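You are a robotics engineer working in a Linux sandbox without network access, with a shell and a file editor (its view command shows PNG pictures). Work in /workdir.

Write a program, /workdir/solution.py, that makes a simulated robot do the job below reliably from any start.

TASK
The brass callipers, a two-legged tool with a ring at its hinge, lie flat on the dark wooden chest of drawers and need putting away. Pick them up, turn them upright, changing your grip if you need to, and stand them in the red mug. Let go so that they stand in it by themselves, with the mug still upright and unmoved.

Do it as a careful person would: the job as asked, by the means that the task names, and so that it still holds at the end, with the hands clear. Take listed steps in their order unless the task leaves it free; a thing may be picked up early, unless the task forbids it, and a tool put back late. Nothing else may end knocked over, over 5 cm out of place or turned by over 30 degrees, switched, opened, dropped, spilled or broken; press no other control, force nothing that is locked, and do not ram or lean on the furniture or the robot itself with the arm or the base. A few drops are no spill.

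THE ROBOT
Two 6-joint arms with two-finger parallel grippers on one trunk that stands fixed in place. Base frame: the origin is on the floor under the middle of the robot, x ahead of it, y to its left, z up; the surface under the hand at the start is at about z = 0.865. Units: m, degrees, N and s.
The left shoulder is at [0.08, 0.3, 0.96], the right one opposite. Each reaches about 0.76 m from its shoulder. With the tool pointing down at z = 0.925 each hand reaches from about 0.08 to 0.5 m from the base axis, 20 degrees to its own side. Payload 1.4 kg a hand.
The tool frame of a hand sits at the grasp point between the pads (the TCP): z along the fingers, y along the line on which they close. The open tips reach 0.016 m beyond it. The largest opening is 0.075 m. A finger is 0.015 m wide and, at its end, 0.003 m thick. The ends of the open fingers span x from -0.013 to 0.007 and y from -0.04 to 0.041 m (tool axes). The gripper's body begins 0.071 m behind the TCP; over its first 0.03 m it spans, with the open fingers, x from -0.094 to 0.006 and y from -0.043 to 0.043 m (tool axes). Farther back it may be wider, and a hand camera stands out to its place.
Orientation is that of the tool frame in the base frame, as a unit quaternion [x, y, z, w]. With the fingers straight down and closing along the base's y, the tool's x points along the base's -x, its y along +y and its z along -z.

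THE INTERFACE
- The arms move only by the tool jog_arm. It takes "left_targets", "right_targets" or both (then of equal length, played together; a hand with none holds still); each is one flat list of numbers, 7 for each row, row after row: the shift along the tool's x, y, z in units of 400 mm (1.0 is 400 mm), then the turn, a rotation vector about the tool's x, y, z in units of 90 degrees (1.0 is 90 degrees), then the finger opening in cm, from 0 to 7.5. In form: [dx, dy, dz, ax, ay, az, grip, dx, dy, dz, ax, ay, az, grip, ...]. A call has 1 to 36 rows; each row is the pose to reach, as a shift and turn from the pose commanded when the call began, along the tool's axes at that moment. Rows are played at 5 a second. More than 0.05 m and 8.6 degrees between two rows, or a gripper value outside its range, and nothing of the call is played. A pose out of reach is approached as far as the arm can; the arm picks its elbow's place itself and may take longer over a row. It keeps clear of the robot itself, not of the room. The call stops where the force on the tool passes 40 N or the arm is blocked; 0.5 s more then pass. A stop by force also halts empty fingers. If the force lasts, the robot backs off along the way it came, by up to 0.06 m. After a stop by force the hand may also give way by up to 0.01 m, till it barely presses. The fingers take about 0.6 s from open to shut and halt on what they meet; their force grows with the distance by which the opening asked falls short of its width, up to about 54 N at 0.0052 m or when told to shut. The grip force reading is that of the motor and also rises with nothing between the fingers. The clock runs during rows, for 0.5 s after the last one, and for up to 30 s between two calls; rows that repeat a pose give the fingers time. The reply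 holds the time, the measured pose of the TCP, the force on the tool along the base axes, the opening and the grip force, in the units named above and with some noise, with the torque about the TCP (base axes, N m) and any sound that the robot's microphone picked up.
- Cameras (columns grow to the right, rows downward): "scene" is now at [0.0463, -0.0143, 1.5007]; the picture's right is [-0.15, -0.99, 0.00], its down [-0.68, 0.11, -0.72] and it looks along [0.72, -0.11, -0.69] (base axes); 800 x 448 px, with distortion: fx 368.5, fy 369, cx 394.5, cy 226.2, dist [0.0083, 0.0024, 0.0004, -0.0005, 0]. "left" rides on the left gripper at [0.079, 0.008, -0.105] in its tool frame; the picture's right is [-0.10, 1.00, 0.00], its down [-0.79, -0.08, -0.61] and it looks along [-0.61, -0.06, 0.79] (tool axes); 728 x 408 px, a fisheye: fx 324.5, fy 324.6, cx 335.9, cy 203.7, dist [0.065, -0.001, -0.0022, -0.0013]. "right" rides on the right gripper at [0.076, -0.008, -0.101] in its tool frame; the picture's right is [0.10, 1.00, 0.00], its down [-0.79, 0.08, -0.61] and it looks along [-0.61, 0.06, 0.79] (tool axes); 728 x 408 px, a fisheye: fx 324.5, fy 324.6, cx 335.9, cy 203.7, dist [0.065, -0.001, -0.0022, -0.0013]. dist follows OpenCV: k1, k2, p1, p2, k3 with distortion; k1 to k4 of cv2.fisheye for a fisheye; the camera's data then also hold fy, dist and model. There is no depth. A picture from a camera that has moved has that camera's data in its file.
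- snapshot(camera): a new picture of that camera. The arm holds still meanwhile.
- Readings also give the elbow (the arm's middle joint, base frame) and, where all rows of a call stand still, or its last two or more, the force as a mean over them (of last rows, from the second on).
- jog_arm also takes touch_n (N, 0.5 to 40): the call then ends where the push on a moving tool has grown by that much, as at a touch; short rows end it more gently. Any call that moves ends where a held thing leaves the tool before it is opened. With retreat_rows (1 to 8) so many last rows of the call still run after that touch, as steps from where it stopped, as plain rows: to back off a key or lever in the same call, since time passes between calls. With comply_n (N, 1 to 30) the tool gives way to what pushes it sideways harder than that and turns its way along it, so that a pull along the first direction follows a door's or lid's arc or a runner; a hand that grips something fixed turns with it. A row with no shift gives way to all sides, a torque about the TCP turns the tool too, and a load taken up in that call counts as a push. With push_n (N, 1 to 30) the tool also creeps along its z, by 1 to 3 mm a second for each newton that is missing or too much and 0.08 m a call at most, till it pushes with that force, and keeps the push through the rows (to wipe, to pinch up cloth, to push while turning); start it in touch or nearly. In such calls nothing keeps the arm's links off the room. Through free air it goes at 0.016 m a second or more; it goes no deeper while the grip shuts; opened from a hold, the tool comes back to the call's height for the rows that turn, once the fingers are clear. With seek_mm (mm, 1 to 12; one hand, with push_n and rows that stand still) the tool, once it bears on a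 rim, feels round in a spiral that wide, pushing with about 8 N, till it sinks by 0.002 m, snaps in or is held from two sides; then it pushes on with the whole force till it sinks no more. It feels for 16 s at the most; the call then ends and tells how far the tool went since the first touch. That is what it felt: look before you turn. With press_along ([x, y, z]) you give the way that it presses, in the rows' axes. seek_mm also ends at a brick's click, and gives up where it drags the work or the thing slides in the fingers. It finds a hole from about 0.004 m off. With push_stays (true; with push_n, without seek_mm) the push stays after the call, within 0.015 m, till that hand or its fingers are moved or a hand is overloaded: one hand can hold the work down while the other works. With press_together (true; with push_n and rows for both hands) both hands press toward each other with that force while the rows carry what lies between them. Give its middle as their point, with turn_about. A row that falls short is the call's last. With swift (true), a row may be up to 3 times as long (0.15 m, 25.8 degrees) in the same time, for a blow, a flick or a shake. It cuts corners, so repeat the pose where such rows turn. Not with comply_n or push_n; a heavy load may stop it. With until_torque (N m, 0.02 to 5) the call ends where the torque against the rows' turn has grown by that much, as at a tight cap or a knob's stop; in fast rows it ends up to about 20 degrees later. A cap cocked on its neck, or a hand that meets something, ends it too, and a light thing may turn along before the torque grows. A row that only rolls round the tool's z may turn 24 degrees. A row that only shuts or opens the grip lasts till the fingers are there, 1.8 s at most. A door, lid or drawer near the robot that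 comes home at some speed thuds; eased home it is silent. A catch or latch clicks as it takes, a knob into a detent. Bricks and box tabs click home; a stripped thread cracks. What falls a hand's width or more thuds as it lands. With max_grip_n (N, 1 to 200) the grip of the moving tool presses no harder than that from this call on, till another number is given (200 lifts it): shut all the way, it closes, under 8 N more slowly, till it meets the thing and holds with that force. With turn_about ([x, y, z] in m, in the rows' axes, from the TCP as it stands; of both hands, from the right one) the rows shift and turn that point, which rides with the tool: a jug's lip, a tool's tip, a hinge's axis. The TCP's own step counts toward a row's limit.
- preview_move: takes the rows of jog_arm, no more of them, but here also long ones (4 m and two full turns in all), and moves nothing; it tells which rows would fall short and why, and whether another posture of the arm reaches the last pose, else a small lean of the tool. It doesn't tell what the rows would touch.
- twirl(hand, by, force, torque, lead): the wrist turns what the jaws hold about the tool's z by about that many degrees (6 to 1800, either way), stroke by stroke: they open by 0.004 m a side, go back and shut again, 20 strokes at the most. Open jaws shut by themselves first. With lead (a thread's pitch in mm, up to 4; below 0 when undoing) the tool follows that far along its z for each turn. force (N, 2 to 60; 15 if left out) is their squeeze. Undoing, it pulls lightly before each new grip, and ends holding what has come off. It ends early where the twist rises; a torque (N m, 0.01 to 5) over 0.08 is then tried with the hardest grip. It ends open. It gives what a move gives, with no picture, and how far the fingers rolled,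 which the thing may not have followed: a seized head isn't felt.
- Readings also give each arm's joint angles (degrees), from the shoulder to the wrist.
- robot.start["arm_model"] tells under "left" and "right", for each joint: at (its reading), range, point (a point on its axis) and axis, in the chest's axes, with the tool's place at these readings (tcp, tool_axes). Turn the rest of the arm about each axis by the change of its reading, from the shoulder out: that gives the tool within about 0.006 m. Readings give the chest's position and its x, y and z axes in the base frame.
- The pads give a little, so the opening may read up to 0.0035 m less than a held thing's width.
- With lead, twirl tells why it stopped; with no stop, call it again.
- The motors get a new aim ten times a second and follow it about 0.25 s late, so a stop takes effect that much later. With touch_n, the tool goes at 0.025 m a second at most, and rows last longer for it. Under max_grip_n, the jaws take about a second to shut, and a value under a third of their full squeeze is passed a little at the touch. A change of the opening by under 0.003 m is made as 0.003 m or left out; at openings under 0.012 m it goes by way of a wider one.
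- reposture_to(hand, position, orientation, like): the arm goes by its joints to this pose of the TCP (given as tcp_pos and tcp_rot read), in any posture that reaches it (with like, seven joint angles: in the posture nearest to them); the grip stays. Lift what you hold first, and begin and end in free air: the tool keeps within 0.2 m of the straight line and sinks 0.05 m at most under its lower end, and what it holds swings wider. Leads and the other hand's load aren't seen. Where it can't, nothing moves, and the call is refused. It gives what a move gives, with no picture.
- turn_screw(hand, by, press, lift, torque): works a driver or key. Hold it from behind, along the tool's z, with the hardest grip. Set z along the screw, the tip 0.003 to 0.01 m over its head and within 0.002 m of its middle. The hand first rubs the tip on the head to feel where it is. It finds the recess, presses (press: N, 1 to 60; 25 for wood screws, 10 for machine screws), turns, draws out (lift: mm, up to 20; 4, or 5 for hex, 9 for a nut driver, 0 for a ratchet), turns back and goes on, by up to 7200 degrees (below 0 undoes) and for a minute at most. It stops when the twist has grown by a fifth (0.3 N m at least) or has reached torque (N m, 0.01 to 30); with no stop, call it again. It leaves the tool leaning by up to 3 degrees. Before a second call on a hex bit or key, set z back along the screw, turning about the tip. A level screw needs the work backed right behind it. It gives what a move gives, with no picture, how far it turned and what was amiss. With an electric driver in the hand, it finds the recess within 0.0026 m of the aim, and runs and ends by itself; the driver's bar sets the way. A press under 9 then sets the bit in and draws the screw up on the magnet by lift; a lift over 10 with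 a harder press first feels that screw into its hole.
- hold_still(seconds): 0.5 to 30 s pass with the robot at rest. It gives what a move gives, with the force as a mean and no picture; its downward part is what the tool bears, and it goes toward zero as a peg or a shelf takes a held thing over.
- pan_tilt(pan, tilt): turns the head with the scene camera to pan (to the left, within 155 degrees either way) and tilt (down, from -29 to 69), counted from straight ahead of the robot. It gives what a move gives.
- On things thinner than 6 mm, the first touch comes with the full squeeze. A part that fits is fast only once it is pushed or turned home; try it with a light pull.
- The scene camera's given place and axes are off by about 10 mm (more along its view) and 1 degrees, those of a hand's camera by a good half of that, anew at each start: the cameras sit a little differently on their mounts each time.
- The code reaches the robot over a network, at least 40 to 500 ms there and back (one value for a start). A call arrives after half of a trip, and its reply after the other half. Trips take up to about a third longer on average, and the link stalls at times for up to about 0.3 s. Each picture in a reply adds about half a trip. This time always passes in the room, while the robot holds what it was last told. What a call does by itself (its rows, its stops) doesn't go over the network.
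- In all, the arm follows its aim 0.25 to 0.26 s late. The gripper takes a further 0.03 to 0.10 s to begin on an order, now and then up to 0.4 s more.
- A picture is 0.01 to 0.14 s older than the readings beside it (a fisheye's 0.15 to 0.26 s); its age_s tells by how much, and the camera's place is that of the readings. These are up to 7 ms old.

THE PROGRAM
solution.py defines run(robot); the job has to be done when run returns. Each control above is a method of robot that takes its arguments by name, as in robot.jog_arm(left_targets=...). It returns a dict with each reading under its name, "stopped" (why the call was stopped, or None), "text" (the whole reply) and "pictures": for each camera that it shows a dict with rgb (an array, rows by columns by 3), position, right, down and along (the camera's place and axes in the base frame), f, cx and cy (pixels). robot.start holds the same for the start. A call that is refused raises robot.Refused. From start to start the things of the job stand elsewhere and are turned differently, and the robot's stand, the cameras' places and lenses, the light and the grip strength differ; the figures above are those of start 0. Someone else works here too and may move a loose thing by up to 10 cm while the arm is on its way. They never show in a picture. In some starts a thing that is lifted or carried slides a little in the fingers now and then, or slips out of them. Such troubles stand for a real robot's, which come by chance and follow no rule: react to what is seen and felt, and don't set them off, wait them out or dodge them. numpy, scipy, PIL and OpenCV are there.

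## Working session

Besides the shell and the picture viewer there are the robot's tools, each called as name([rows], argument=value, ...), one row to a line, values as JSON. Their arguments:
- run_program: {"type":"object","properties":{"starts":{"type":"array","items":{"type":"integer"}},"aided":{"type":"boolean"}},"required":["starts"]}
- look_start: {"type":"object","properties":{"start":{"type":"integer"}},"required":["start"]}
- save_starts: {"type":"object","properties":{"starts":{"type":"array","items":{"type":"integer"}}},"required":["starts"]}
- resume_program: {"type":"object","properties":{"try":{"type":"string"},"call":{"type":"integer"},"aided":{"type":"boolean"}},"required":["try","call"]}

Start 0 reads:
time: 0.0
left_tcp_pos: [0.3058, 0.298, 0.8846]
left_tcp_rot: [0.004, 1.0, -0.003, 0.001]
left_wrist_force: [-0.8, -0.6, -0.2]
left_moment: [-0.02, 0.0, 0.0]
left_finger_gap: 0.0749
left_grip_force: 0.0
left_joint angles: [0.3, 7.9, 0.0, 118.4, 53.6, 89.7, -0.3]
left_elbow: [0.1159, 0.2999, 1.2221]
right_tcp_pos: [0.3066, -0.3027, 0.8843]
right_tcp_rot: [0.0, 1.0, -0.003, 0.002]
right_wrist_force: [0.6, -0.8, 0.3]
right_moment: [-0.01, 0.0, 0.02]
right_finger_gap: 0.0749
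right_grip_force: 0.0
right_joint angles: [-0.3, 8.0, 0.0, 118.3, 53.5, 90.4, -0.3]
right_elbow: [0.1169, -0.3002, 1.2211]
chest position: [-0.0, 0.0001, 0.96]
chest axes: [[1.0, 0.0, 0.0], [0.0, 1.0, 0.0], [0.0, 0.0, 1.0]]
head pan, tilt: [-8.8, 43.6]
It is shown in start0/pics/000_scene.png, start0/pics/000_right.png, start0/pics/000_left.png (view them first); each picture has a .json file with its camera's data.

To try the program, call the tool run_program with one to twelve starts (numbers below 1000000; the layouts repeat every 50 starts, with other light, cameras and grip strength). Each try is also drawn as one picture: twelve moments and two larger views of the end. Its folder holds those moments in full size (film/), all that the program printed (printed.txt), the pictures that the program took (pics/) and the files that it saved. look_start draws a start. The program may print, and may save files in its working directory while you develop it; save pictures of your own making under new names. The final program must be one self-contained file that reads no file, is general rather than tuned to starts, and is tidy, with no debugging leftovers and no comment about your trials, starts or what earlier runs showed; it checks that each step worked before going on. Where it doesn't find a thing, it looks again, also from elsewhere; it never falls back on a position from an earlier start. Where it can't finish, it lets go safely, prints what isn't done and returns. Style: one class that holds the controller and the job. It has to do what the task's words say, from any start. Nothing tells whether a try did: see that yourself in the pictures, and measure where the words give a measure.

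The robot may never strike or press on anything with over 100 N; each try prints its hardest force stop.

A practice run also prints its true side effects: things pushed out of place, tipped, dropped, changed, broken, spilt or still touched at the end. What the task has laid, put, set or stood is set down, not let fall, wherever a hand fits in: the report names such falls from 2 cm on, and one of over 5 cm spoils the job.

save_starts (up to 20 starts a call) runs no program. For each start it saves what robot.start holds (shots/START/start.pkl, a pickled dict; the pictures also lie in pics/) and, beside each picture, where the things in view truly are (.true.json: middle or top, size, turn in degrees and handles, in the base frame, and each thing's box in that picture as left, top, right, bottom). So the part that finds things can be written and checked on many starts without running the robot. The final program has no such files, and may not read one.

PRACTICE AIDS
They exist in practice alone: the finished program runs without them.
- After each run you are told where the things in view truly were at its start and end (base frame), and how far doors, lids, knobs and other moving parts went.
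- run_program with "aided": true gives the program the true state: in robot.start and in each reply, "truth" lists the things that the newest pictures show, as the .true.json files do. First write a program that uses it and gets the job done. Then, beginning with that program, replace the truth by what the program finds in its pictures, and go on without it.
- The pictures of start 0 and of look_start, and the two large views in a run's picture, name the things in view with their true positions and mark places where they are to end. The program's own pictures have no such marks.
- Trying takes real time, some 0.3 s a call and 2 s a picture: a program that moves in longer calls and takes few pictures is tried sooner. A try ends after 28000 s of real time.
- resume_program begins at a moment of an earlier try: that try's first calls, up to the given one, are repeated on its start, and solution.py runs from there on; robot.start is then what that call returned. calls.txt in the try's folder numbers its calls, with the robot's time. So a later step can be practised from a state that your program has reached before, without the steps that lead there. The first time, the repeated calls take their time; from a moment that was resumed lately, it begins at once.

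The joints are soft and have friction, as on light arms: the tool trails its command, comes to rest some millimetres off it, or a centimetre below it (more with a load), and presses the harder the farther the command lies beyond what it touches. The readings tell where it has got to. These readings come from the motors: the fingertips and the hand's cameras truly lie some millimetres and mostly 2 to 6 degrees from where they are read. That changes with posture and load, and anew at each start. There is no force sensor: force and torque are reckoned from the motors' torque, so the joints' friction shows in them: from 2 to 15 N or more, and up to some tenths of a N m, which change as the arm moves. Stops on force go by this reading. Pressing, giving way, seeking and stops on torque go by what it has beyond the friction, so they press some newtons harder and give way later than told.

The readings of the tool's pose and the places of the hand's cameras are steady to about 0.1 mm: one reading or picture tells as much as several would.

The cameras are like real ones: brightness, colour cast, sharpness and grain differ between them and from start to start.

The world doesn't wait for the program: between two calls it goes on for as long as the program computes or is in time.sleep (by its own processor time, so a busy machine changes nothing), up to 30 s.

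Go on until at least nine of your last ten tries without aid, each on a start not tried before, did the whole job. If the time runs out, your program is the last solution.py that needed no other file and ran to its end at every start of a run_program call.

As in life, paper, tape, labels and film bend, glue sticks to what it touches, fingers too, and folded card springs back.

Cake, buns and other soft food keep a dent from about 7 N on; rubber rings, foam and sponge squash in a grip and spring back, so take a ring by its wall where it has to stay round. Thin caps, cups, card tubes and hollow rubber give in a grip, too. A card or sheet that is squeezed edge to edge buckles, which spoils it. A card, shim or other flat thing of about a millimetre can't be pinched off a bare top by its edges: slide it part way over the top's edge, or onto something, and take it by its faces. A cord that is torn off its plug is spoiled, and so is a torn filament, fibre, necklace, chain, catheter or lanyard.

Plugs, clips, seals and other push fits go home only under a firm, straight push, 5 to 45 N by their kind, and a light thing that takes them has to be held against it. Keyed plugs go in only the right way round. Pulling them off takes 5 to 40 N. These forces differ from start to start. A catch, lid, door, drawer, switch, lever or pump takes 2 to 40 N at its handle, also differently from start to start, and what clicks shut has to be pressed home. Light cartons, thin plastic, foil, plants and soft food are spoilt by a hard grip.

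```bash
cd /workdir; ls -laR . | head -50; cat start0/pics/*.json; nproc; free -g; python3 -V
```

```text
.:
total 16
drwxr-xr-x  4 agent agent 4096 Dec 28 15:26 .
drwxr-xr-x 22 root  root  4096 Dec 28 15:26 ..
drwxr-xr-x  2 agent agent 4096 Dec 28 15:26 pics
drwxr-xr-x  3 agent agent 4096 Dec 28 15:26 start0

./pics:
total 8
drwxr-xr-x 2 agent agent 4096 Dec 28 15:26 .
drwxr-xr-x 4 agent agent 4096 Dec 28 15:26 ..

./start0:
total 12
drwxr-xr-x 3 agent agent 4096 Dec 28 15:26 .
drwxr-xr-x 4 agent agent 4096 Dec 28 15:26 ..
drwxr-xr-x 2 agent agent 4096 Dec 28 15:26 pics

./start0/pics:
total 1360
drwxr-xr-x 2 agent agent   4096 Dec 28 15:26 .
drwxr-xr-x 3 agent agent   4096 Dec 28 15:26 ..
-rw-r--r-- 1 agent agent    274 Jan  1  1970 000_left.json
-rw-r--r-- 1 agent agent 477435 Jan  1  1970 000_left.png
-rw-r--r-- 1 agent agent    274 Jan  1  1970 000_right.json
-rw-r--r-- 1 agent agent 350679 Jan  1  1970 000_right.png
-rw-r--r-- 1 agent agent    276 Jan  1  1970 000_scene.json
-rw-r--r-- 1 agent agent 538800 Jan  1  1970 000_scene.png
{"position": [0.2261, 0.3071, 0.9896], "right": [0.1063, 0.9943, -0.0047], "down": [0.7848, -0.081, 0.6145], "along": [0.6106, -0.069, -0.7889], "f": 324.5, "cx": 335.9, "cy": 203.7, "fy": 324.6, "dist": [0.065, -0.001, -0.0022, -0.0013], "model": "fisheye", "age_s": 0.251}{"position": [0.2299, -0.3093, 0.9842], "right": [-0.099, 0.995, -0.0071], "down": [0.7844, 0.0824, 0.6147], "along": [0.6124, 0.0553, -0.7887], "f": 324.5, "cx": 335.9, "cy": 203.7, "fy": 324.6, "dist": [0.065, -0.001, -0.0022, -0.0013], "model": "fisheye", "age_s": 0.216}{"position": [0.0463, -0.0143, 1.5007], "right": [-0.1538, -0.9881, 0.0], "down": [-0.681, 0.106, -0.7246], "along": [0.7159, -0.1115, -0.6892], "f": 368.5, "cx": 394.5, "cy": 226.2, "fy": 369.0, "dist":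 [0.0083, 0.0024, 0.0004, -0.0005, 0], "model": "radial", "age_s": 0.024}2
               total        used        free      shared  buff/cache   available
Mem:               3           0           3           0           0           3
Swap:              0           0           0
Python 3.13.15
```

View /workdir/start0/pics/000_scene.png

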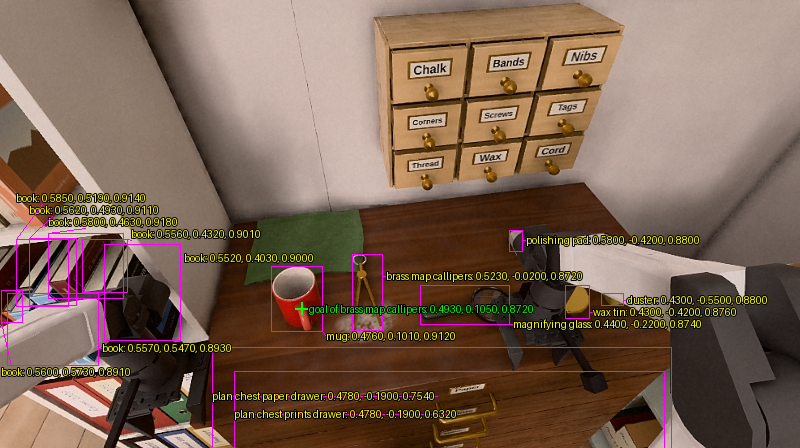

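View /workdir/start0/pics/000_right.png

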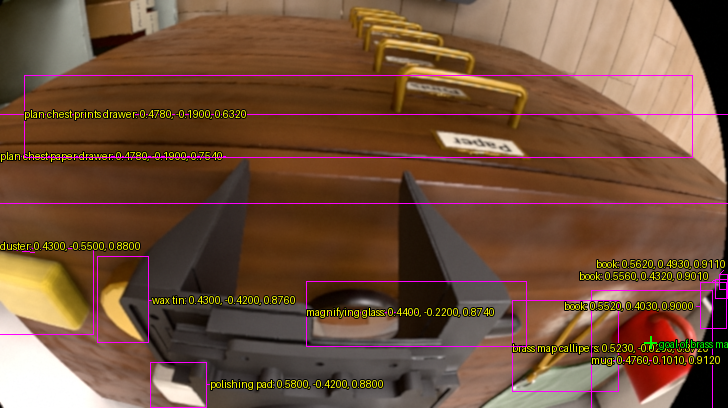

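View /workdir/start0/pics/000_left.png

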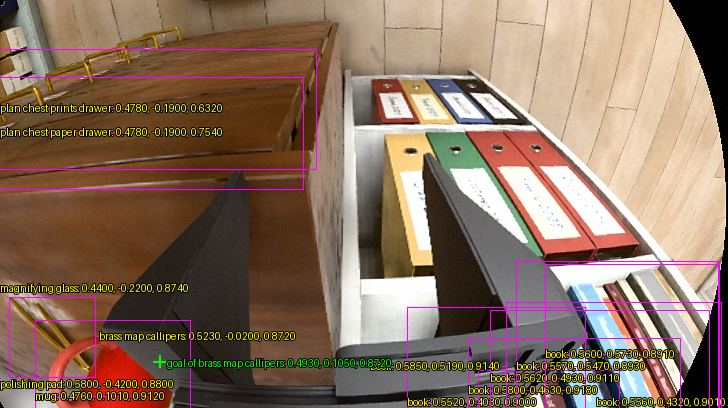

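save_starts(starts=[0,1,2,3,4,5,6,7,8,9,10,11,12,13,14,15,16,17,18,19])

```text
shots/0: start.pkl, pics/000_scene.true.json, pics/000_right.true.json, pics/000_left.true.json
shots/1: start.pkl, pics/000_scene.true.json, pics/000_right.true.json, pics/000_left.true.json
shots/2: start.pkl, pics/000_scene.true.json, pics/000_right.true.json, pics/000_left.true.json
shots/3: start.pkl, pics/000_scene.true.json, pics/000_right.true.json, pics/000_left.true.json
shots/4: start.pkl, pics/000_scene.true.json, pics/000_right.true.json, pics/000_left.true.json
shots/5: start.pkl, pics/000_scene.true.json, pics/000_right.true.json, pics/000_left.true.json
shots/6: start.pkl, pics/000_scene.true.json, pics/000_right.true.json, pics/000_left.true.json
shots/7: start.pkl, pics/000_scene.true.json, pics/000_right.true.json, pics/000_left.true.json
shots/8: start.pkl, pics/000_scene.true.json, pics/000_right.true.json, pics/000_left.true.json
shots/9: start.pkl, pics/000_scene.true.json, pics/000_right.true.json, pics/000_left.true.json
shots/10: start.pkl, pics/000_scene.true.json, pics/000_right.true.json, pics/000_left.true.json
shots/11: start.pkl, pics/000_scene.true.json, pics/000_right.true.json, pics/000_left.true.json
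shots/12: start.pkl, pics/000_scene.true.json, pics/000_right.true.json, pics/000_left.true.json
shots/13: start.pkl, pics/000_scene.true.json, pics/000_right.true.json, pics/000_left.true.json
shots/14: start.pkl, pics/000_scene.true.json, pics/000_right.true.json, pics/000_left.true.json
shots/15: start.pkl, pics/000_scene.true.json, pics/000_right.true.json, pics/000_left.true.json
shots/16: start.pkl, pics/000_scene.true.json, pics/000_right.true.json, pics/000_left.true.json
shots/17: start.pkl, pics/000_scene.true.json, pics/000_right.true.json, pics/000_left.true.json
shots/18: start.pkl, pics/000_scene.true.json, pics/000_right.true.json, pics/000_left.true.json
shots/19: start.pkl, pics/000_scene.true.json, pics/000_right.true.json, pics/000_left.true.json
```

```bash
cd /workdir; ls -R shots/0; cat shots/0/pics/000_scene.true.json; python3 -c "
import pickle
s=pickle.load(open('shots/0/start.pkl','rb'))
for k,v in s.items():
    if k=='pictures':
        for c,p in v.items(): print(c,{a:(b.shape if hasattr(b,'shape') else b) for a,b in p.items()})
    else: print(k,repr(v))
"; pip list 2>/dev/null
```

```text
shots/0:
pics
start.pkl

shots/0/pics:
000_left.json
000_left.png
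000_left.true.json
000_right.json
000_right.png
000_right.true.json
000_scene.json
000_scene.png
000_scene.true.json
{"time_s": 0.0, "things": [{"name": "brass map callipers", "centre": [0.523, -0.02, 0.872], "size": [0.058, 0.01, 0.19], "yaw": -90.0, "tilt": 88, "foot_top_z": [0.863, 0.88], "box": [352, 254, 382, 330]}, {"name": "red mug", "top": [0.493, 0.105, 0.872], "size": [0.051, 0.051], "yaw": -166.0}, {"name": "magnifying glass", "centre": [0.44, -0.22, 0.874], "size": [0.19, 0.083, 0.018], "yaw": -90.0, "tilt": 0, "foot_top_z": [0.865, 0.883], "handles": [[0.44, -0.172, 0.874]], "box": [420, 285, 509, 324]}, {"name": "wax tin", "centre": [0.43, -0.42, 0.876], "size": [0.09, 0.09, 0.022], "yaw": -90.0, "tilt": 0, "foot_top_z": [0.865, 0.887], "box": [565, 285, 589, 318]}, {"name": "plan chest paper drawer", "centre": [0.478, -0.19, 0.754], "handles": [[0.279, -0.19, 0.754]], "moves": "slides", "axis": [-1.0, 0.0, 0.0], "now": 0.0, "shut_open": [0.0, 0.344], "box": [212, 347, 671, 448]}, {"name": "mug", "centre": [0.476, 0.101, 0.912], "size": [0.116, 0.078, 0.095], "yaw": -166.0, "tilt": 0, "foot_top_z": [0.865, 0.96], "handles": [[0.424, 0.087, 0.92]], "box": [271, 266, 322, 331]}, {"name": "book", "centre": [0.552, 0.403, 0.9], "size": [0.024, 0.136, 0.199], "yaw": -90.0, "tilt": 0, "foot_top_z": [0.8, 0.999], "box": [104, 244, 180, 340]}, {"name": "duster", "centre": [0.43, -0.55, 0.88], "corners": [[0.46, -0.595, 0.88], [0.46, -0.505, 0.88], [0.4, -0.505, 0.88], [0.4, -0.595, 0.88]], "top_z": 0.895, "box": [601, 293, 623, 305]}, {"name": "book", "centre": [0.556, 0.432, 0.901], "size": [0.031, 0.142, 0.202], "yaw": -90.0, "tilt": 0, "foot_top_z": [0.8, 1.002], "box": [82, 239, 127, 292]}, {"name": "polishing pad", "centre": [0.58, -0.42, 0.88], "corners": [[0.61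, -0.465, 0.88], [0.61, -0.375, 0.88], [0.55, -0.375, 0.88], [0.55, -0.465, 0.88]], "top_z": 0.895, "box": [509, 230, 522, 251]}, {"name": "book", "centre": [0.58, 0.463, 0.918], "size": [0.028, 0.161, 0.237], "yaw": -90.0, "tilt": 0, "foot_top_z": [0.8, 1.037], "box": [48, 233, 123, 298]}, {"name": "book", "centre": [0.562, 0.493, 0.911], "size": [0.028, 0.148, 0.222], "yaw": -90.0, "tilt": 0, "foot_top_z": [0.8, 1.022], "box": [29, 238, 76, 305]}, {"name": "plan chest prints drawer", "centre": [0.478, -0.19, 0.632], "handles": [[0.279, -0.19, 0.632]], "moves": "slides", "axis": [-1.0, 0.0, 0.0], "now": 0.0, "shut_open": [0.0, 0.344], "box": [234, 371, 664, 455]}, {"name": "book", "centre": [0.557, 0.547, 0.893], "size": [0.031, 0.131, 0.186], "yaw": -90.0, "tilt": 0, "foot_top_z": [0.8, 0.986], "box": [7, 293, 98, 365]}, {"name": "book", "centre": [0.585, 0.519, 0.914], "size": [0.022, 0.161, 0.228], "yaw": -90.0, "tilt": 0, "foot_top_z": [0.8, 1.028], "box": [16, 239, 68, 306]}, {"name": "book", "centre": [0.56, 0.573, 0.891], "size": [0.017, 0.119, 0.181], "yaw": -90.0, "tilt": 0, "foot_top_z": [0.8, 0.981], "box": [1, 290, 22, 322]}]}stopped None
text 'time: 0.0\nleft_tcp_pos: [0.3058, 0.298, 0.8846]\nleft_tcp_rot: [0.004, 1.0, -0.003, 0.001]\nleft_wrist_force: [-0.8, -0.6, -0.2]\nleft_moment: [-0.02, 0.0, 0.0]\nleft_finger_gap: 0.0749\nleft_grip_force: 0.0\nleft_joint angles: [0.3, 7.9, 0.0, 118.4, 53.6, 89.7, -0.3]\nleft_elbow: [0.1159, 0.2999, 1.2221]\nright_tcp_pos: [0.3066, -0.3027, 0.8843]\nright_tcp_rot: [0.0, 1.0, -0.003, 0.002]\nright_wrist_force: [0.6, -0.8, 0.3]\nright_moment: [-0.01, 0.0, 0.02]\nright_finger_gap: 0.0749\nright_grip_force: 0.0\nright_joint angles: [-0.3, 8.0, 0.0, 118.3, 53.5, 90.4, -0.3]\nright_elbow: [0.1169, -0.3002, 1.2211]\nchest position: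 [-0.0, 0.0001, 0.96]\nchest axes: [[1.0, 0.0, 0.0], [0.0, 1.0, 0.0], [0.0, 0.0, 1.0]]\nhead pan, tilt: [-8.8, 43.6]'
time 0.0
left_tcp_pos [0.3058, 0.298, 0.8846]
left_tcp_rot [0.004, 1.0, -0.003, 0.001]
left_wrist_force [-0.8, -0.6, -0.2]
left_moment [-0.02, 0.0, 0.0]
left_finger_gap 0.0749
left_grip_force 0.0
left_joint angles [0.3, 7.9, 0.0, 118.4, 53.6, 89.7, -0.3]
left_elbow [0.1159, 0.2999, 1.2221]
right_tcp_pos [0.3066, -0.3027, 0.8843]
right_tcp_rot [0.0, 1.0, -0.003, 0.002]
right_wrist_force [0.6, -0.8, 0.3]
right_moment [-0.01, 0.0, 0.02]
right_finger_gap 0.0749
right_grip_force 0.0
right_joint angles [-0.3, 8.0, 0.0, 118.3, 53.5, 90.4, -0.3]
right_elbow [0.1169, -0.3002, 1.2211]
chest position [-0.0, 0.0001, 0.96]
chest axes [[1.0, 0.0, 0.0], [0.0, 1.0, 0.0], [0.0, 0.0, 1.0]]
head pan, tilt [-8.8, 43.6]
scene {'position': (3,), 'right': (3,), 'down': (3,), 'along': (3,), 'f': 368.5, 'cx': 394.5, 'cy': 226.2, 'fy': 369.0, 'dist': (5,), 'model': 'radial', 'age_s': 0.024, 'rgb': (448, 800, 3)}
right {'position': (3,), 'right': (3,), 'down': (3,), 'along': (3,), 'f': 324.5, 'cx': 335.9, 'cy': 203.7, 'fy': 324.6, 'dist': (4,), 'model': 'fisheye', 'age_s': 0.216, 'rgb': (408, 728, 3)}
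left {'position': (3,), 'right': (3,), 'down': (3,), 'along': (3,), 'f': 324.5, 'cx': 335.9, 'cy': 203.7, 'fy': 324.6, 'dist': (4,), 'model': 'fisheye', 'age_s': 0.251, 'rgb': (408, 728, 3)}
arm_model {'left': {'at': [0.29, 7.88, 0.0, 118.35, 53.64, 89.68, -0.26], 'range': [[-148.0, 173.0], [-88.0, 118.0], [0.0, 0.0], [2.0, 175.0], [-88.0, 88.0], [2.0, 178.0], [-118.0, 118.0]], 'point': [[0.06, 0.3, -0.0409], [0.08, 0.2999, 0.0], [0.08, 0.2999, 0.0], [0.1162, 0.2997, 0.2615], [0.3493, 0.2985, 0.1651], [0.3889, 0.2983, 0.0912], [0.3495, 0.2983, 0.0558]], 'axis': [[0.0, 0.0, -1.0], [0.0051, 1.0, 0.0], [0.0, 0.0, 0.0], [0.0051, 1.0, 0.0], [0.0051, 1.0, 0.0], [1.0, -0.0051, 0.0022], [-0.0022, 0.0056, 1.0]], 'slides': [False, False, False, False, False, False, False], 'tcp': [0.3058, 0.298, -0.0753], 'tool_axes': [[-1.0, 0.0096, -0.0023], [0.0096, 0.9999, -0.0056], [0.0022, -0.0056, -1.0]]}, 'right': {'at': [-0.29, 8.01, 0.0, 118.31, 53.48, 90.4, -0.33], 'range': [[-148.0, 173.0], [-88.0, 118.0], [0.0, 0.0], [2.0, 175.0], [-88.0, 88.0], [2.0, 178.0], [-118.0, 118.0]], 'point': [[0.06, -0.3, -0.0409], [0.08, -0.3001, 0.0], [0.08, -0.3001, 0.0], [0.1168, -0.3003, 0.2614], [0.3497, -0.3014, 0.1647], [0.3895, -0.3017, 0.0908], [0.3501, -0.3017, 0.0554]], 'axis': [[0.0, 0.0, 1.0], [0.0051, 1.0, 0.0], [0.0, 0.0, 0.0], [0.0051, 1.0, 0.0], [0.0051, 1.0, 0.0], [-1.0, 0.0051, -0.0036], [0.0035, -0.0071, -1.0]], 'slides': [False, False, False, False, False, False, False], 'tcp': [0.3066, -0.3027, -0.0758], 'tool_axes': [[-1.0, -0.0007, -0.0035], [-0.0006, 1.0, -0.0071], [0.0035, -0.0071, -1.0]]}}
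```

save_starts(starts=[20,21,22,23,24,25,26,27,28,29])

```text
shots/20: start.pkl, pics/000_scene.true.json, pics/000_right.true.json, pics/000_left.true.json
shots/21: start.pkl, pics/000_scene.true.json, pics/000_right.true.json, pics/000_left.true.json
shots/22: start.pkl, pics/000_scene.true.json, pics/000_right.true.json, pics/000_left.true.json
shots/23: start.pkl, pics/000_scene.true.json, pics/000_right.true.json, pics/000_left.true.json
shots/24: start.pkl, pics/000_scene.true.json, pics/000_right.true.json, pics/000_left.true.json
shots/25: start.pkl, pics/000_scene.true.json, pics/000_right.true.json, pics/000_left.true.json
shots/26: start.pkl, pics/000_scene.true.json, pics/000_right.true.json, pics/000_left.true.json
shots/27: start.pkl, pics/000_scene.true.json, pics/000_right.true.json, pics/000_left.true.json
shots/28: start.pkl, pics/000_scene.true.json, pics/000_right.true.json, pics/000_left.true.json
shots/29: start.pkl, pics/000_scene.true.json, pics/000_right.true.json, pics/000_left.true.json
```

```bash
cd /workdir; mkdir -p dev; cat > dev/summ.py <<'E'
import json,pickle,glob,sys
import numpy as np
for s in sorted(int(p.split('/')[1]) for p in glob.glob('shots/*')):
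    st=pickle.load(open(f'shots/{s}/start.pkl','rb'))
    t=json.load(open(f'shots/{s}/pics/000_scene.true.json'))['things']
    print(s,st['head pan, tilt'],st['left_tcp_pos'],st['right_tcp_pos'],st['chest position'])
    for x in t:
        if x['name'] in('book',) or 'drawer' in x['name'] and 'paper' not in x['name']: continue
        print('    ',x['name'],x.get('centre',x.get('top')),x.get('size'),x.get('yaw'),x.get('tilt'),x.get('foot_top_z'),x.get('handles'))
E
python3 dev/summ.py | head -120
python3 -c "
from PIL import Image
for k in range(3):
    W=Image.new('RGB',(1600,448*4))
    for i in range(8):
        try: W.paste(Image.open(f'shots/{k*8+i}/pics/000_scene.png'),(i%2*800,i//2*448))
        except Exception as e: print(e)
    W.save(f'dev/m{k}.png')
"
```

```text
0 [-8.8, 43.6] [0.3058, 0.298, 0.8846] [0.3066, -0.3027, 0.8843] [-0.0, 0.0001, 0.96]
     brass map callipers [0.523, -0.02, 0.872] [0.058, 0.01, 0.19] -90.0 88 [0.863, 0.88] None
     red mug [0.493, 0.105, 0.872] [0.051, 0.051] -166.0 None None None
     magnifying glass [0.44, -0.22, 0.874] [0.19, 0.083, 0.018] -90.0 0 [0.865, 0.883] [[0.44, -0.172, 0.874]]
     wax tin [0.43, -0.42, 0.876] [0.09, 0.09, 0.022] -90.0 0 [0.865, 0.887] None
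     plan chest paper drawer [0.478, -0.19, 0.754] None None None None [[0.279, -0.19, 0.754]]
     mug [0.476, 0.101, 0.912] [0.116, 0.078, 0.095] -166.0 0 [0.865, 0.96] [[0.424, 0.087, 0.92]]
     duster [0.43, -0.55, 0.88] None None None None None
     polishing pad [0.58, -0.42, 0.88] None None None None None
1 [12.9, 47.9] [0.397, 0.3001, 0.8871] [0.3983, -0.303, 0.8858] [-0.0, -0.0, 0.9601]
     brass map callipers [0.573, -0.12, 0.872] [0.058, 0.01, 0.19] -90.0 88 [0.863, 0.88] None
     red mug [0.442, 0.122, 0.872] [0.051, 0.051] -179.0 None None None
     magnifying glass [0.49, -0.32, 0.874] [0.19, 0.083, 0.018] -90.0 0 [0.865, 0.883] [[0.49, -0.272, 0.874]]
     mug [0.424, 0.122, 0.912] [0.116, 0.078, 0.095] -179.0 0 [0.865, 0.96] [[0.371, 0.121, 0.92]]
     plan chest paper drawer [0.528, -0.29, 0.754] None None None None [[0.329, -0.29, 0.754]]
     wax tin [0.48, -0.52, 0.876] [0.09, 0.09, 0.022] -90.0 0 [0.865, 0.887] None
2 [-25.5, 59.5] [0.3976, 0.2973, 0.8867] [0.3976, -0.3007, 0.886] [-0.0001, -0.0001, 0.96]
     brass map callipers [0.573, -0.12, 0.872] [0.058, 0.01, 0.19] -90.0 88 [0.863, 0.88] None
     red mug [0.504, -0.022, 0.872] [0.051, 0.051] -7.0 None None None
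     magnifying glass [0.49, -0.32, 0.874] [0.19, 0.083, 0.018] -90.0 0 [0.865, 0.883] [[0.49, -0.272, 0.874]]
     plan chest paper drawer [0.528, -0.29, 0.754] None None None None [[0.329, -0.29, 0.754]]
     wax tin [0.48, -0.52, 0.876] [0.09, 0.09, 0.022] -90.0 0 [0.865, 0.887] None
     mug [0.522, -0.024, 0.912] [0.116, 0.078, 0.095] -7.0 0 [0.865, 0.96] [[0.575, -0.031, 0.92]]
3 [-10.4, 44.0] [0.3979, 0.3022, 0.8862] [0.3973, -0.3009, 0.8853] [0.0001, -0.0, 0.96]
     brass map callipers [0.623, -0.12, 0.872] [0.058, 0.01, 0.19] -90.0 88 [0.863, 0.88] None
     red mug [0.564, 0.09, 0.872] [0.051, 0.051] -103.0 None None None
     magnifying glass [0.54, -0.32, 0.874] [0.19, 0.083, 0.018] -90.0 0 [0.865, 0.883] [[0.54, -0.272, 0.874]]
     plan chest paper drawer [0.578, -0.29, 0.754] None None None None [[0.379, -0.29, 0.754]]
     wax tin [0.53, -0.52, 0.876] [0.09, 0.09, 0.022] -90.0 0 [0.865, 0.887] None
     mug [0.56, 0.073, 0.912] [0.116, 0.078, 0.095] -103.0 0 [0.865, 0.96] [[0.548, 0.02, 0.92]]
4 [8.7, 51.5] [0.3068, 0.3001, 0.8861] [0.3979, -0.2997, 0.8856] [-0.0002, -0.0001, 0.96]
     brass map callipers [0.623, -0.02, 0.872] [0.058, 0.01, 0.19] -90.0 88 [0.863, 0.88] None
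     red mug [0.487, 0.204, 0.872] [0.051, 0.051] -129.0 None None None
     magnifying glass [0.54, -0.22, 0.874] [0.19, 0.083, 0.018] -90.0 0 [0.865, 0.883] [[0.54, -0.172, 0.874]]
     wax tin [0.53, -0.42, 0.876] [0.09, 0.09, 0.022] -90.0 0 [0.865, 0.887] None
     mug [0.476, 0.19, 0.912] [0.116, 0.078, 0.095] -129.0 0 [0.865, 0.96] [[0.442, 0.149, 0.92]]
     plan chest paper drawer [0.578, -0.19, 0.754] None None None None [[0.379, -0.19, 0.754]]
     duster [0.53, -0.55, 0.88] None None None None None
     polishing pad [0.68, -0.42, 0.88] None None None None None
5 [1.2, 58.3] [0.3976, 0.3014, 0.8867] [0.3985, -0.303, 0.886] [-0.0001, 0.0002, 0.9601]
     brass map callipers [0.573, -0.07, 0.872] [0.058, 0.01, 0.19] -90.0 88 [0.863, 0.88] None
     red mug [0.518, 0.141, 0.872] [0.051, 0.051] -156.0 None None None
     magnifying glass [0.49, -0.27, 0.874] [0.19, 0.083, 0.018] -90.0 0 [0.865, 0.883] [[0.49, -0.222, 0.874]]
     wax tin [0.48, -0.47, 0.876] [0.09, 0.09, 0.022] -90.0 0 [0.865, 0.887] None
     plan chest paper drawer [0.528, -0.24, 0.754] None None None None [[0.329, -0.24, 0.754]]
     mug [0.502, 0.134, 0.912] [0.116, 0.078, 0.095] -156.0 0 [0.865, 0.96] [[0.453, 0.111, 0.92]]
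     polishing pad [0.63, -0.47, 0.88] None None None None None
     duster [0.48, -0.6, 0.88] None None None None None
6 [-11.6, 59.3] [0.398, 0.3005, 0.8874] [0.3997, -0.3029, 0.8862] [-0.0, -0.0, 0.9599]
     brass map callipers [0.573, -0.07, 0.872] [0.058, 0.01, 0.19] -90.0 88 [0.863, 0.88] None
     red mug [0.438, 0.076, 0.872] [0.051, 0.051] -71.0 None None None
     magnifying glass [0.49, -0.27, 0.874] [0.19, 0.083, 0.018] -90.0 0 [0.865, 0.883] [[0.49, -0.222, 0.874]]
     wax tin [0.48, -0.47, 0.876] [0.09, 0.09, 0.022] -90.0 0 [0.865, 0.887] None
     plan chest paper drawer [0.528, -0.24, 0.754] None None None None [[0.329, -0.24, 0.754]]
     mug [0.444, 0.059, 0.912] [0.116, 0.078, 0.095] -71.0 0 [0.865, 0.96] [[0.462, 0.008, 0.92]]
     polishing pad [0.63, -0.47, 0.88] None None None None None
     duster [0.48, -0.6, 0.88] None None None None None
7 [27.6, 52.1] [0.3066, 0.3001, 0.8864] [0.3953, -0.3008, 0.8858] [0.0, -0.0001, 0.96]
     brass map callipers [0.573, -0.02, 0.872] [0.058, 0.01, 0.19] -90.0 88 [0.863, 0.88] None
     red mug [0.53, 0.099, 0.872] [0.051, 0.051] -7.0 None None None
     magnifying glass [0.49, -0.22, 0.874] [0.19, 0.083, 0.018] -90.0 0 [0.865, 0.883] [[0.49, -0.172, 0.874]]
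     wax tin [0.48, -0.42, 0.876] [0.09, 0.09, 0.022] -90.0 0 [0.865, 0.887] None
     plan chest paper drawer [0.528, -0.19, 0.754] None None None None [[0.329, -0.19, 0.754]]
     duster [0.48, -0.55, 0.88] None None None None None
     polishing pad [0.63, -0.42, 0.88] None None None None None
     mug [0.548, 0.097, 0.912] [0.116, 0.078, 0.095] -7.0 0 [0.865, 0.96] [[0.601, 0.091, 0.92]]
8 [3.4, 56.2] [0.3053, 0.3008, 0.8864] [0.3998, -0.3029, 0.886] [0.0, -0.0001, 0.96]
     brass map callipers [0.573, -0.02, 0.872] [0.058, 0.01, 0.19] -90.0 88 [0.863, 0.88] None
     red mug [0.541, 0.143, 0.872] [0.051, 0.051] 102.0 None None None
     magnifying glass [0.49, -0.22, 0.874] [0.19, 0.083, 0.018] -90.0 0 [0.865, 0.883] [[0.49, -0.172, 0.874]]
     wax tin [0.48, -0.42, 0.876] [0.09, 0.09, 0.022] -90.0 0 [0.865, 0.887] None
     plan chest paper drawer [0.528, -0.19, 0.754] None None None None [[0.329, -0.19, 0.754]]
     polishing pad [0.63, -0.42, 0.88] None None None None None
     duster [0.48, -0.55, 0.88] None None None None None
     mug [0.537, 0.161, 0.912] [0.116, 0.078, 0.095] 102.0 0 [0.865, 0.96] [[0.526, 0.213, 0.92]]
9 [22.5, 45.2] [0.3981, 0.2995, 0.8861] [0.3941, -0.2999, 0.8846] [0.0001, 0.0002, 0.96]
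     brass map callipers [0.623, -0.07, 0.872] [0.058, 0.01, 0.19] -90.0 88 [0.863, 0.88] None
     red mug [0.493, 0.176, 0.872] [0.051, 0.051] 36.0 None None None
     magnifying glass [0.54, -0.27, 0.874] [0.19, 0.083, 0.018] -90.0 0 [0.865, 0.883] [[0.54, -0.222, 0.874]]
     mug [0.507, 0.187, 0.912] [0.116, 0.078, 0.095] 36.0 0 [0.865, 0.96] [[0.551, 0.218, 0.92]]
     wax tin [0.53, -0.47, 0.876] [0.09, 0.09, 0.022] -90.0 0 [0.865, 0.887] None
     plan chest paper drawer [0.578, -0.24, 0.754] None None None None [[0.379, -0.24, 0.754]]
     duster [0.53, -0.6, 0.88] None None None None None
     polishing pad [0.68, -0.47, 0.88] None None None None None
10 [7.2, 54.1] [0.3075, 0.3, 0.8866] [0.3947, -0.3027, 0.886] [-0.0002, 0.0, 0.9601]
     brass map callipers [0.573, -0.02, 0.872] [0.058, 0.01, 0.19] -90.0 88 [0.863, 0.88] None
     red mug [0.492, 0.163, 0.872] [0.051, 0.051] -4.0 None None None
     magnifying glass [0.49, -0.22, 0.874] [0.19, 0.083, 0.018] -90.0 0 [0.865, 0.883] [[0.49, -0.172, 0.874]]
     wax tin [0.48, -0.42, 0.876] [0.09, 0.09, 0.022] -90.0 0 [0.865, 0.887] None
     plan chest paper drawer [0.528, -0.19, 0.754] None None None None [[0.329, -0.19, 0.754]]
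     mug [0.51, 0.162, 0.912] [0.116, 0.078, 0.095] -4.0 0 [0.865, 0.96] [[0.563, 0.159, 0.92]]
     duster [0.48, -0.55, 0.88] None None None None None
     polishing pad [0.63, -0.42, 0.88] None None None None None
11 [-2.3, 56.1] [0.3983, 0.2998, 0.8866] [0.3971, -0.2995, 0.8856] [0.0, -0.0001, 0.9601]
     brass map callipers [0.623, -0.07, 0.872] [0.058, 0.01, 0.19] -90.0 88 [0.863, 0.88] None
     red mug [0.544, 0.142, 0.872] [0.051, 0.051] 46.0 None None None
     magnifying glass [0.54, -0.27, 0.874] [0.19, 0.083, 0.018] -90.0 0 [0.865, 0.883] [[0.54, -0.222, 0.874]]
     mug [0.557, 0.155, 0.912] [0.116, 0.078, 0.095] 46.0 0 [0.865, 0.96] [[0.594, 0.193, 0.92]]
     wax tin [0.53, -0.47, 0.876] [0.09, 0.09, 0.022] -90.0 0 [0.865, 0.887] None
     plan chest paper drawer [0.578, -0.24, 0.754] None None None None [[0.379, -0.24, 0.754]]
     duster [0.53, -0.6, 0.88] None None None None None
     polishing pad [0.68, -0.47, 0.88] None None None None None
12 [16.7, 41.6] [0.397, 0.303, 0.8863] [0.3985, -0.3031, 0.8852] [0.0, -0.0, 0.96]
     brass map callipers [0.623, -0.07, 0.872] [0.058, 0.01, 0.19] -90.0 88 [0.863, 0.88] None
     red mug [0.46, 0.032, 0.872] [0.051, 0.051] -99.0 None None None
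     magnifying glass [0.54, -0.27, 0.874] [0.19, 0.083, 0.018] -90.0 0 [0.865, 0.883] [[0.54, -0.222, 0.874]]
     wax tin [0.53, -0.47, 0.876] [0.09, 0.09, 0.022] -90.0 0 [0.865, 0.887] None
     plan chest paper drawer [0.578, -0.24, 0.754] None None None None [[0.379, -0.24, 0.754]]
     mug [0.457, 0.014, 0.912] [0.116, 0.078, 0.095] -99.0 0 [0.865, 0.96] [[0.449, -0.039, 0.92]]
     duster [0.53, -0.6, 0.88] None None None None None
     polishing pad [0.68, -0.47, 0.88] None None None None None
13 [9.0, 50.1] [0.3985, 0.3025, 0.8866] [0.3982, -0.3005, 0.8859] [-0.0001, 0.0002, 0.9601]
     brass map callipers [0.573, -0.12, 0.872] [0.058, 0.01, 0.19] -90.0 88 [0.863, 0.88] None
     red mug [0.48, 0.121, 0.872] [0.051, 0.051] -143.0 None None None
     magnifying glass [0.49, -0.32, 0.874] [0.19, 0.083, 0.018] -90.0 0 [0.865, 0.883] [[0.49, -0.272, 0.874]]
     plan chest paper drawer [0.528, -0.29, 0.754] None None None None [[0.329, -0.29, 0.754]]
     mug [0.466, 0.11, 0.912] [0.116, 0.078, 0.095] -143.0 0 [0.865, 0.96] [[0.423, 0.078, 0.92]]
     wax tin [0.48, -0.52, 0.876] [0.09, 0.09, 0.022] -90.0 0 [0.865, 0.887] None
14 [-20.1, 47.9] [0.3029, 0.2999, 0.8918] [0.3983, -0.3024, 0.886] [-0.0, -0.0001, 0.96]
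     brass map callipers [0.573, -0.02, 0.872] [0.058, 0.01, 0.19] -90.0 88 [0.863, 0.88] None
```

View /workdir/dev/m0.png

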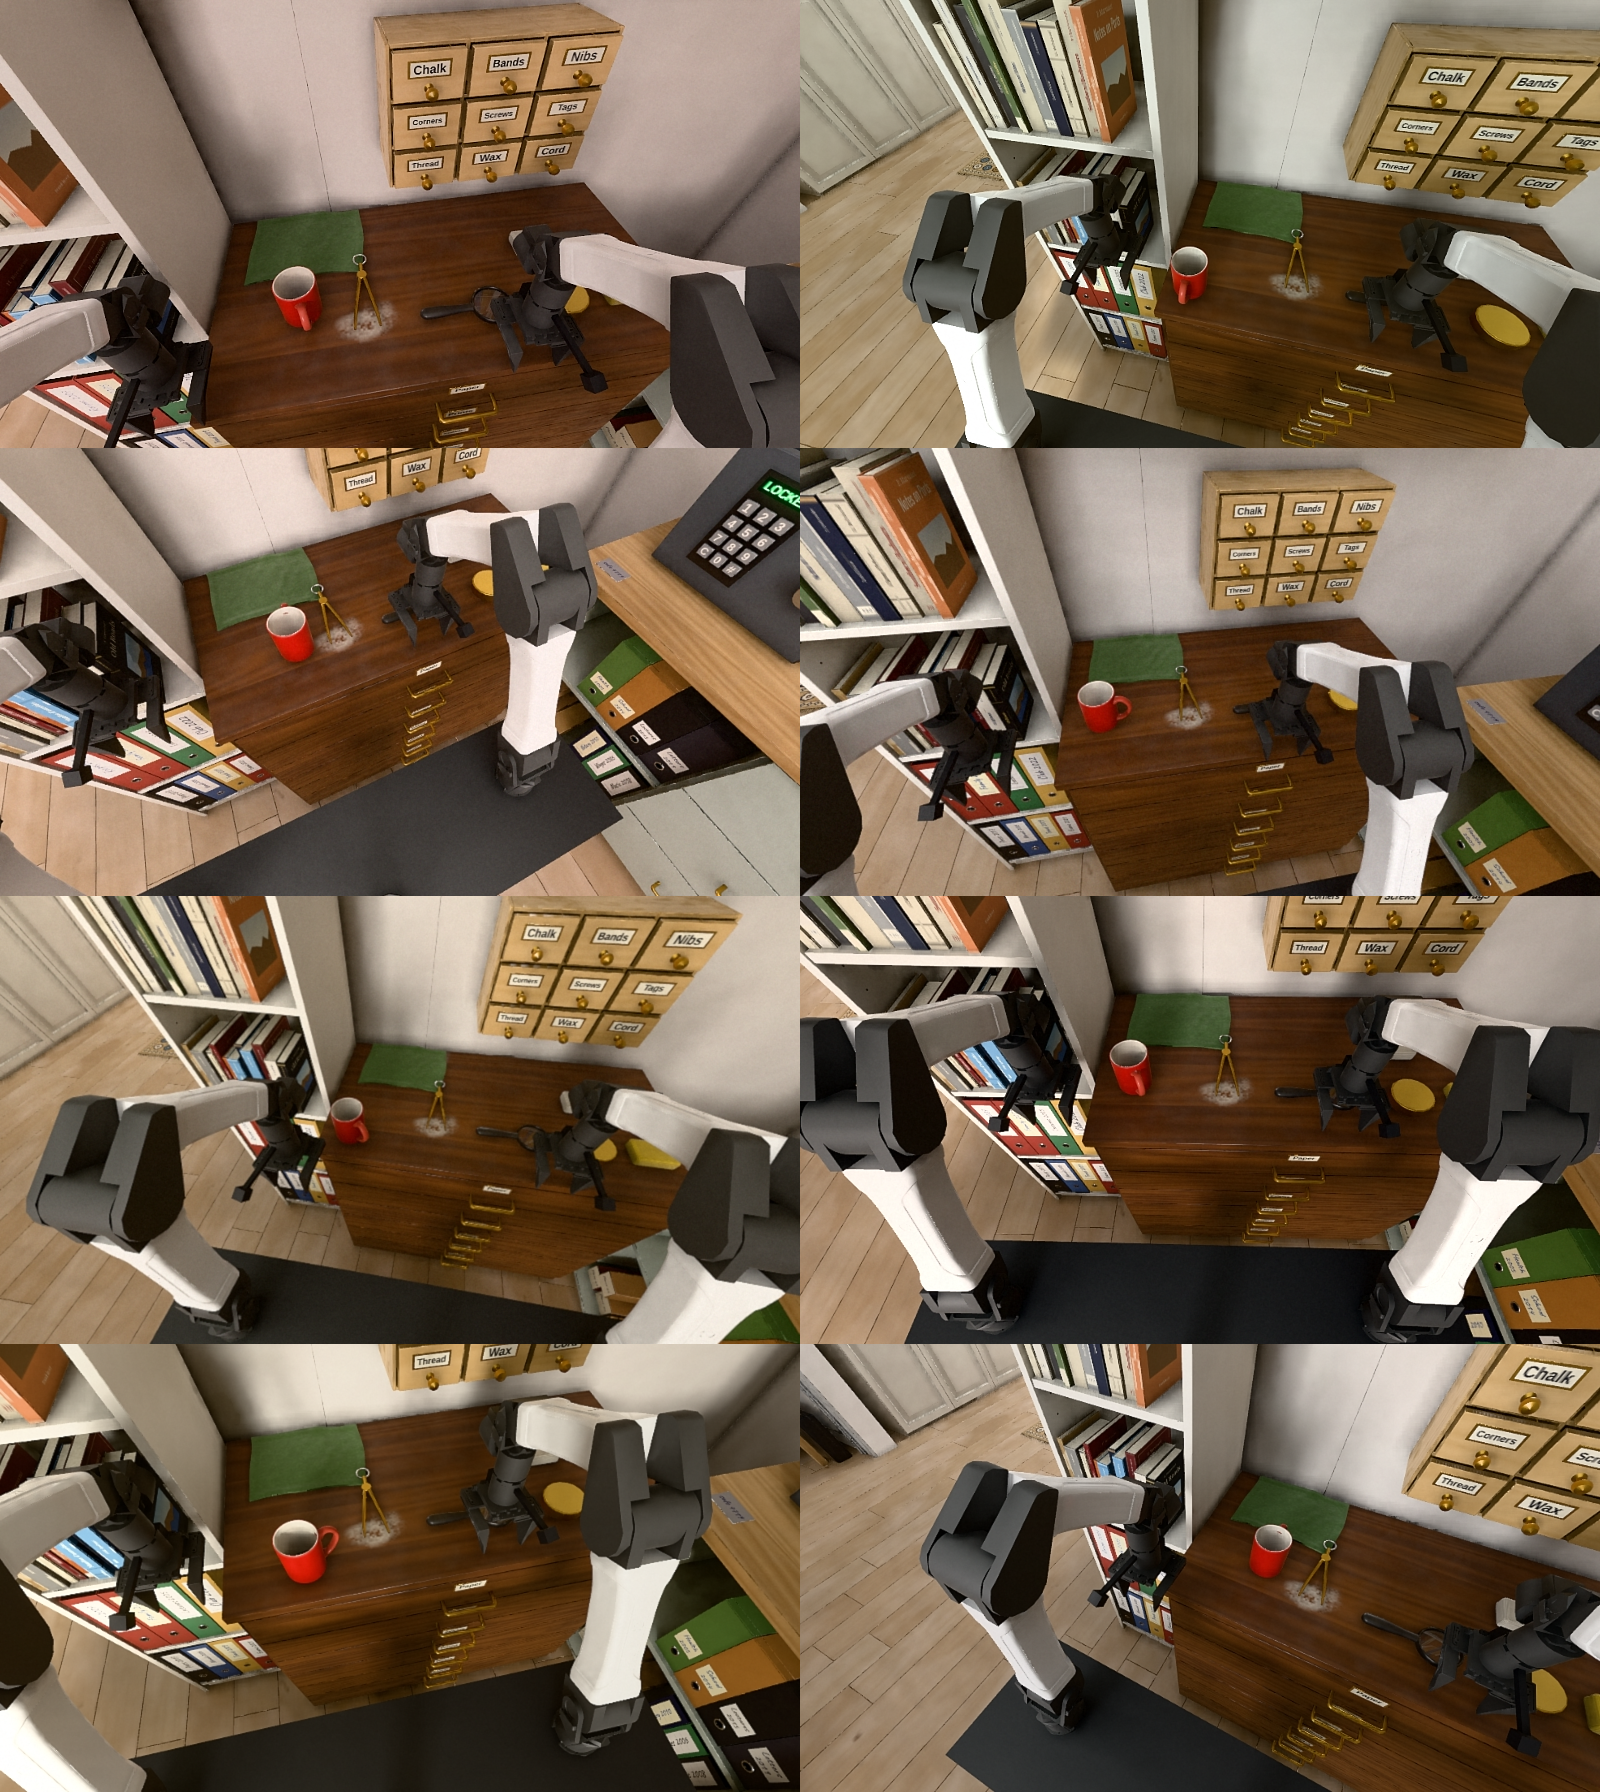

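```bash
cd /workdir; cat > dev/summ.py <<'E'
import json,pickle,glob,sys
import numpy as np
for s in sorted(int(p.split('/')[1]) for p in glob.glob('shots/*')):
    st=pickle.load(open(f'shots/{s}/start.pkl','rb'))
    t={x['name']:x for x in json.load(open(f'shots/{s}/pics/000_scene.true.json'))['things']}
    c=t.get('brass map callipers',{}); m=t.get('red mug',{})
    print(s,st['head pan, tilt'],np.round(st['left_tcp_pos'],2),np.round(st['right_tcp_pos'],2),c.get('centre'),c.get('yaw'),c.get('size'),m.get('top'),m.get('yaw'), np.round(np.array(m['top'])-c['centre'],3)[:2] if m and c else None)
E
python3 dev/summ.py
```

```text
0 [-8.8, 43.6] [0.31 0.3  0.88] [ 0.31 -0.3   0.88] [0.523, -0.02, 0.872] -90.0 [0.058, 0.01, 0.19] [0.493, 0.105, 0.872] -166.0 [-0.03   0.125]
1 [12.9, 47.9] [0.4  0.3  0.89] [ 0.4  -0.3   0.89] [0.573, -0.12, 0.872] -90.0 [0.058, 0.01, 0.19] [0.442, 0.122, 0.872] -179.0 [-0.131  0.242]
2 [-25.5, 59.5] [0.4  0.3  0.89] [ 0.4  -0.3   0.89] [0.573, -0.12, 0.872] -90.0 [0.058, 0.01, 0.19] [0.504, -0.022, 0.872] -7.0 [-0.069  0.098]
3 [-10.4, 44.0] [0.4  0.3  0.89] [ 0.4  -0.3   0.89] [0.623, -0.12, 0.872] -90.0 [0.058, 0.01, 0.19] [0.564, 0.09, 0.872] -103.0 [-0.059  0.21 ]
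4 [8.7, 51.5] [0.31 0.3  0.89] [ 0.4  -0.3   0.89] [0.623, -0.02, 0.872] -90.0 [0.058, 0.01, 0.19] [0.487, 0.204, 0.872] -129.0 [-0.136  0.224]
5 [1.2, 58.3] [0.4  0.3  0.89] [ 0.4  -0.3   0.89] [0.573, -0.07, 0.872] -90.0 [0.058, 0.01, 0.19] [0.518, 0.141, 0.872] -156.0 [-0.055  0.211]
6 [-11.6, 59.3] [0.4  0.3  0.89] [ 0.4  -0.3   0.89] [0.573, -0.07, 0.872] -90.0 [0.058, 0.01, 0.19] [0.438, 0.076, 0.872] -71.0 [-0.135  0.146]
7 [27.6, 52.1] [0.31 0.3  0.89] [ 0.4  -0.3   0.89] [0.573, -0.02, 0.872] -90.0 [0.058, 0.01, 0.19] [0.53, 0.099, 0.872] -7.0 [-0.043  0.119]
8 [3.4, 56.2] [0.31 0.3  0.89] [ 0.4  -0.3   0.89] [0.573, -0.02, 0.872] -90.0 [0.058, 0.01, 0.19] [0.541, 0.143, 0.872] 102.0 [-0.032  0.163]
9 [22.5, 45.2] [0.4  0.3  0.89] [ 0.39 -0.3   0.88] [0.623, -0.07, 0.872] -90.0 [0.058, 0.01, 0.19] [0.493, 0.176, 0.872] 36.0 [-0.13   0.246]
10 [7.2, 54.1] [0.31 0.3  0.89] [ 0.39 -0.3   0.89] [0.573, -0.02, 0.872] -90.0 [0.058, 0.01, 0.19] [0.492, 0.163, 0.872] -4.0 [-0.081  0.183]
11 [-2.3, 56.1] [0.4  0.3  0.89] [ 0.4  -0.3   0.89] [0.623, -0.07, 0.872] -90.0 [0.058, 0.01, 0.19] [0.544, 0.142, 0.872] 46.0 [-0.079  0.212]
12 [16.7, 41.6] [0.4  0.3  0.89] [ 0.4  -0.3   0.89] [0.623, -0.07, 0.872] -90.0 [0.058, 0.01, 0.19] [0.46, 0.032, 0.872] -99.0 [-0.163  0.102]
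13 [9.0, 50.1] [0.4  0.3  0.89] [ 0.4  -0.3   0.89] [0.573, -0.12, 0.872] -90.0 [0.058, 0.01, 0.19] [0.48, 0.121, 0.872] -143.0 [-0.093  0.241]
14 [-20.1, 47.9] [0.3  0.3  0.89] [ 0.4  -0.3   0.89] [0.573, -0.02, 0.872] -90.0 [0.058, 0.01, 0.19] [0.506, 0.105, 0.872] -26.0 [-0.067  0.125]
15 [13.2, 59.8] [0.4  0.3  0.89] [ 0.4  -0.3   0.89] [0.623, -0.02, 0.872] -90.0 [0.058, 0.01, 0.19] [0.462, 0.169, 0.872] -79.0 [-0.161  0.189]
16 [3.6, 41.3] [0.4  0.3  0.89] [ 0.4  -0.3   0.89] [0.573, -0.07, 0.872] -90.0 [0.058, 0.01, 0.19] [0.462, 0.031, 0.872] 108.0 [-0.111  0.101]
17 [-10.7, 60.3] [0.3  0.3  0.89] [ 0.31 -0.3   0.88] [0.523, -0.07, 0.872] -90.0 [0.058, 0.01, 0.19] [0.371, 0.166, 0.872] -126.0 [-0.152  0.236]
18 [21.2, 65.4] [0.4  0.3  0.89] [ 0.4  -0.3   0.89] [0.573, -0.12, 0.872] -90.0 [0.058, 0.01, 0.19] [0.501, 0.021, 0.872] -90.0 [-0.072  0.141]
19 [12.8, 61.9] [0.4  0.3  0.89] [ 0.4  -0.3   0.89] [0.573, -0.12, 0.872] -90.0 [0.058, 0.01, 0.19] [0.486, 0.078, 0.872] 58.0 [-0.087  0.198]
20 [-20.4, 45.3] [0.39 0.3  0.89] [ 0.4  -0.3   0.89] [0.573, -0.07, 0.872] -90.0 [0.058, 0.01, 0.19] [0.485, 0.146, 0.872] 82.0 [-0.088  0.216]
21 [-13.4, 60.0] [0.31 0.3  0.89] [ 0.4  -0.3   0.89] [0.573, -0.02, 0.872] -90.0 [0.058, 0.01, 0.19] [0.4, 0.056, 0.872] 97.0 [-0.173  0.076]
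22 [-7.7, 61.3] [0.4  0.3  0.87] [ 0.4  -0.3   0.89] [0.623, -0.07, 0.872] -90.0 [0.058, 0.01, 0.19] None None None
23 [-5.5, 40.6] [0.4  0.3  0.89] [ 0.4  -0.3   0.89] [0.573, -0.07, 0.872] -90.0 [0.058, 0.01, 0.19] [0.562, 0.166, 0.872] -119.0 [-0.011  0.236]
24 [-4.2, 43.9] [0.4  0.3  0.89] [ 0.4  -0.3   0.89] [0.573, -0.07, 0.872] -90.0 [0.058, 0.01, 0.19] [0.49, 0.055, 0.872] 6.0 [-0.083  0.125]
25 [24.2, 44.1] [0.4  0.3  0.89] [ 0.4  -0.3   0.89] [0.623, -0.07, 0.872] -90.0 [0.058, 0.01, 0.19] [0.479, 0.171, 0.872] 4.0 [-0.144  0.241]
26 [-16.3, 60.0] [0.4  0.3  0.89] [ 0.4  -0.3   0.89] [0.573, -0.07, 0.872] -90.0 [0.058, 0.01, 0.19] [0.498, 0.175, 0.872] -46.0 [-0.075  0.245]
27 [-18.4, 59.7] [0.4  0.3  0.89] [ 0.4  -0.3   0.89] [0.573, -0.07, 0.872] -90.0 [0.058, 0.01, 0.19] [0.563, 0.046, 0.872] 97.0 [-0.01   0.116]
28 [15.7, 58.9] [0.31 0.3  0.89] [ 0.31 -0.3   0.88] [0.523, -0.07, 0.872] -90.0 [0.058, 0.01, 0.19] [0.463, 0.174, 0.872] -22.0 [-0.06   0.244]
29 [-11.9, 54.9] [0.4  0.3  0.89] [ 0.4  -0.3   0.89] [0.623, -0.07, 0.872] -90.0 [0.058, 0.01, 0.19] [0.54, 0.155, 0.872] -37.0 [-0.083  0.225]
```

```bash
cd /workdir; python3 -c "
from PIL import Image
import json
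W=Image.new('RGB',(1600,1000))
for i,s in enumerate([0,6,17,28]):
    t={x['name']:x for x in json.load(open(f'shots/{s}/pics/000_scene.true.json'))['things']}
    b=t['brass map callipers']['box']; cx=(b[0]+b[2])//2; cy=(b[1]+b[3])//2
    W.paste(Image.open(f'shots/{s}/pics/000_scene.png').crop((cx-25,cy-55,cx+25,cy+55)).resize((400,880),Image.LANCZOS),(i*400,0))
W.save('dev/z.png')
"
```

```text
(no output)
```

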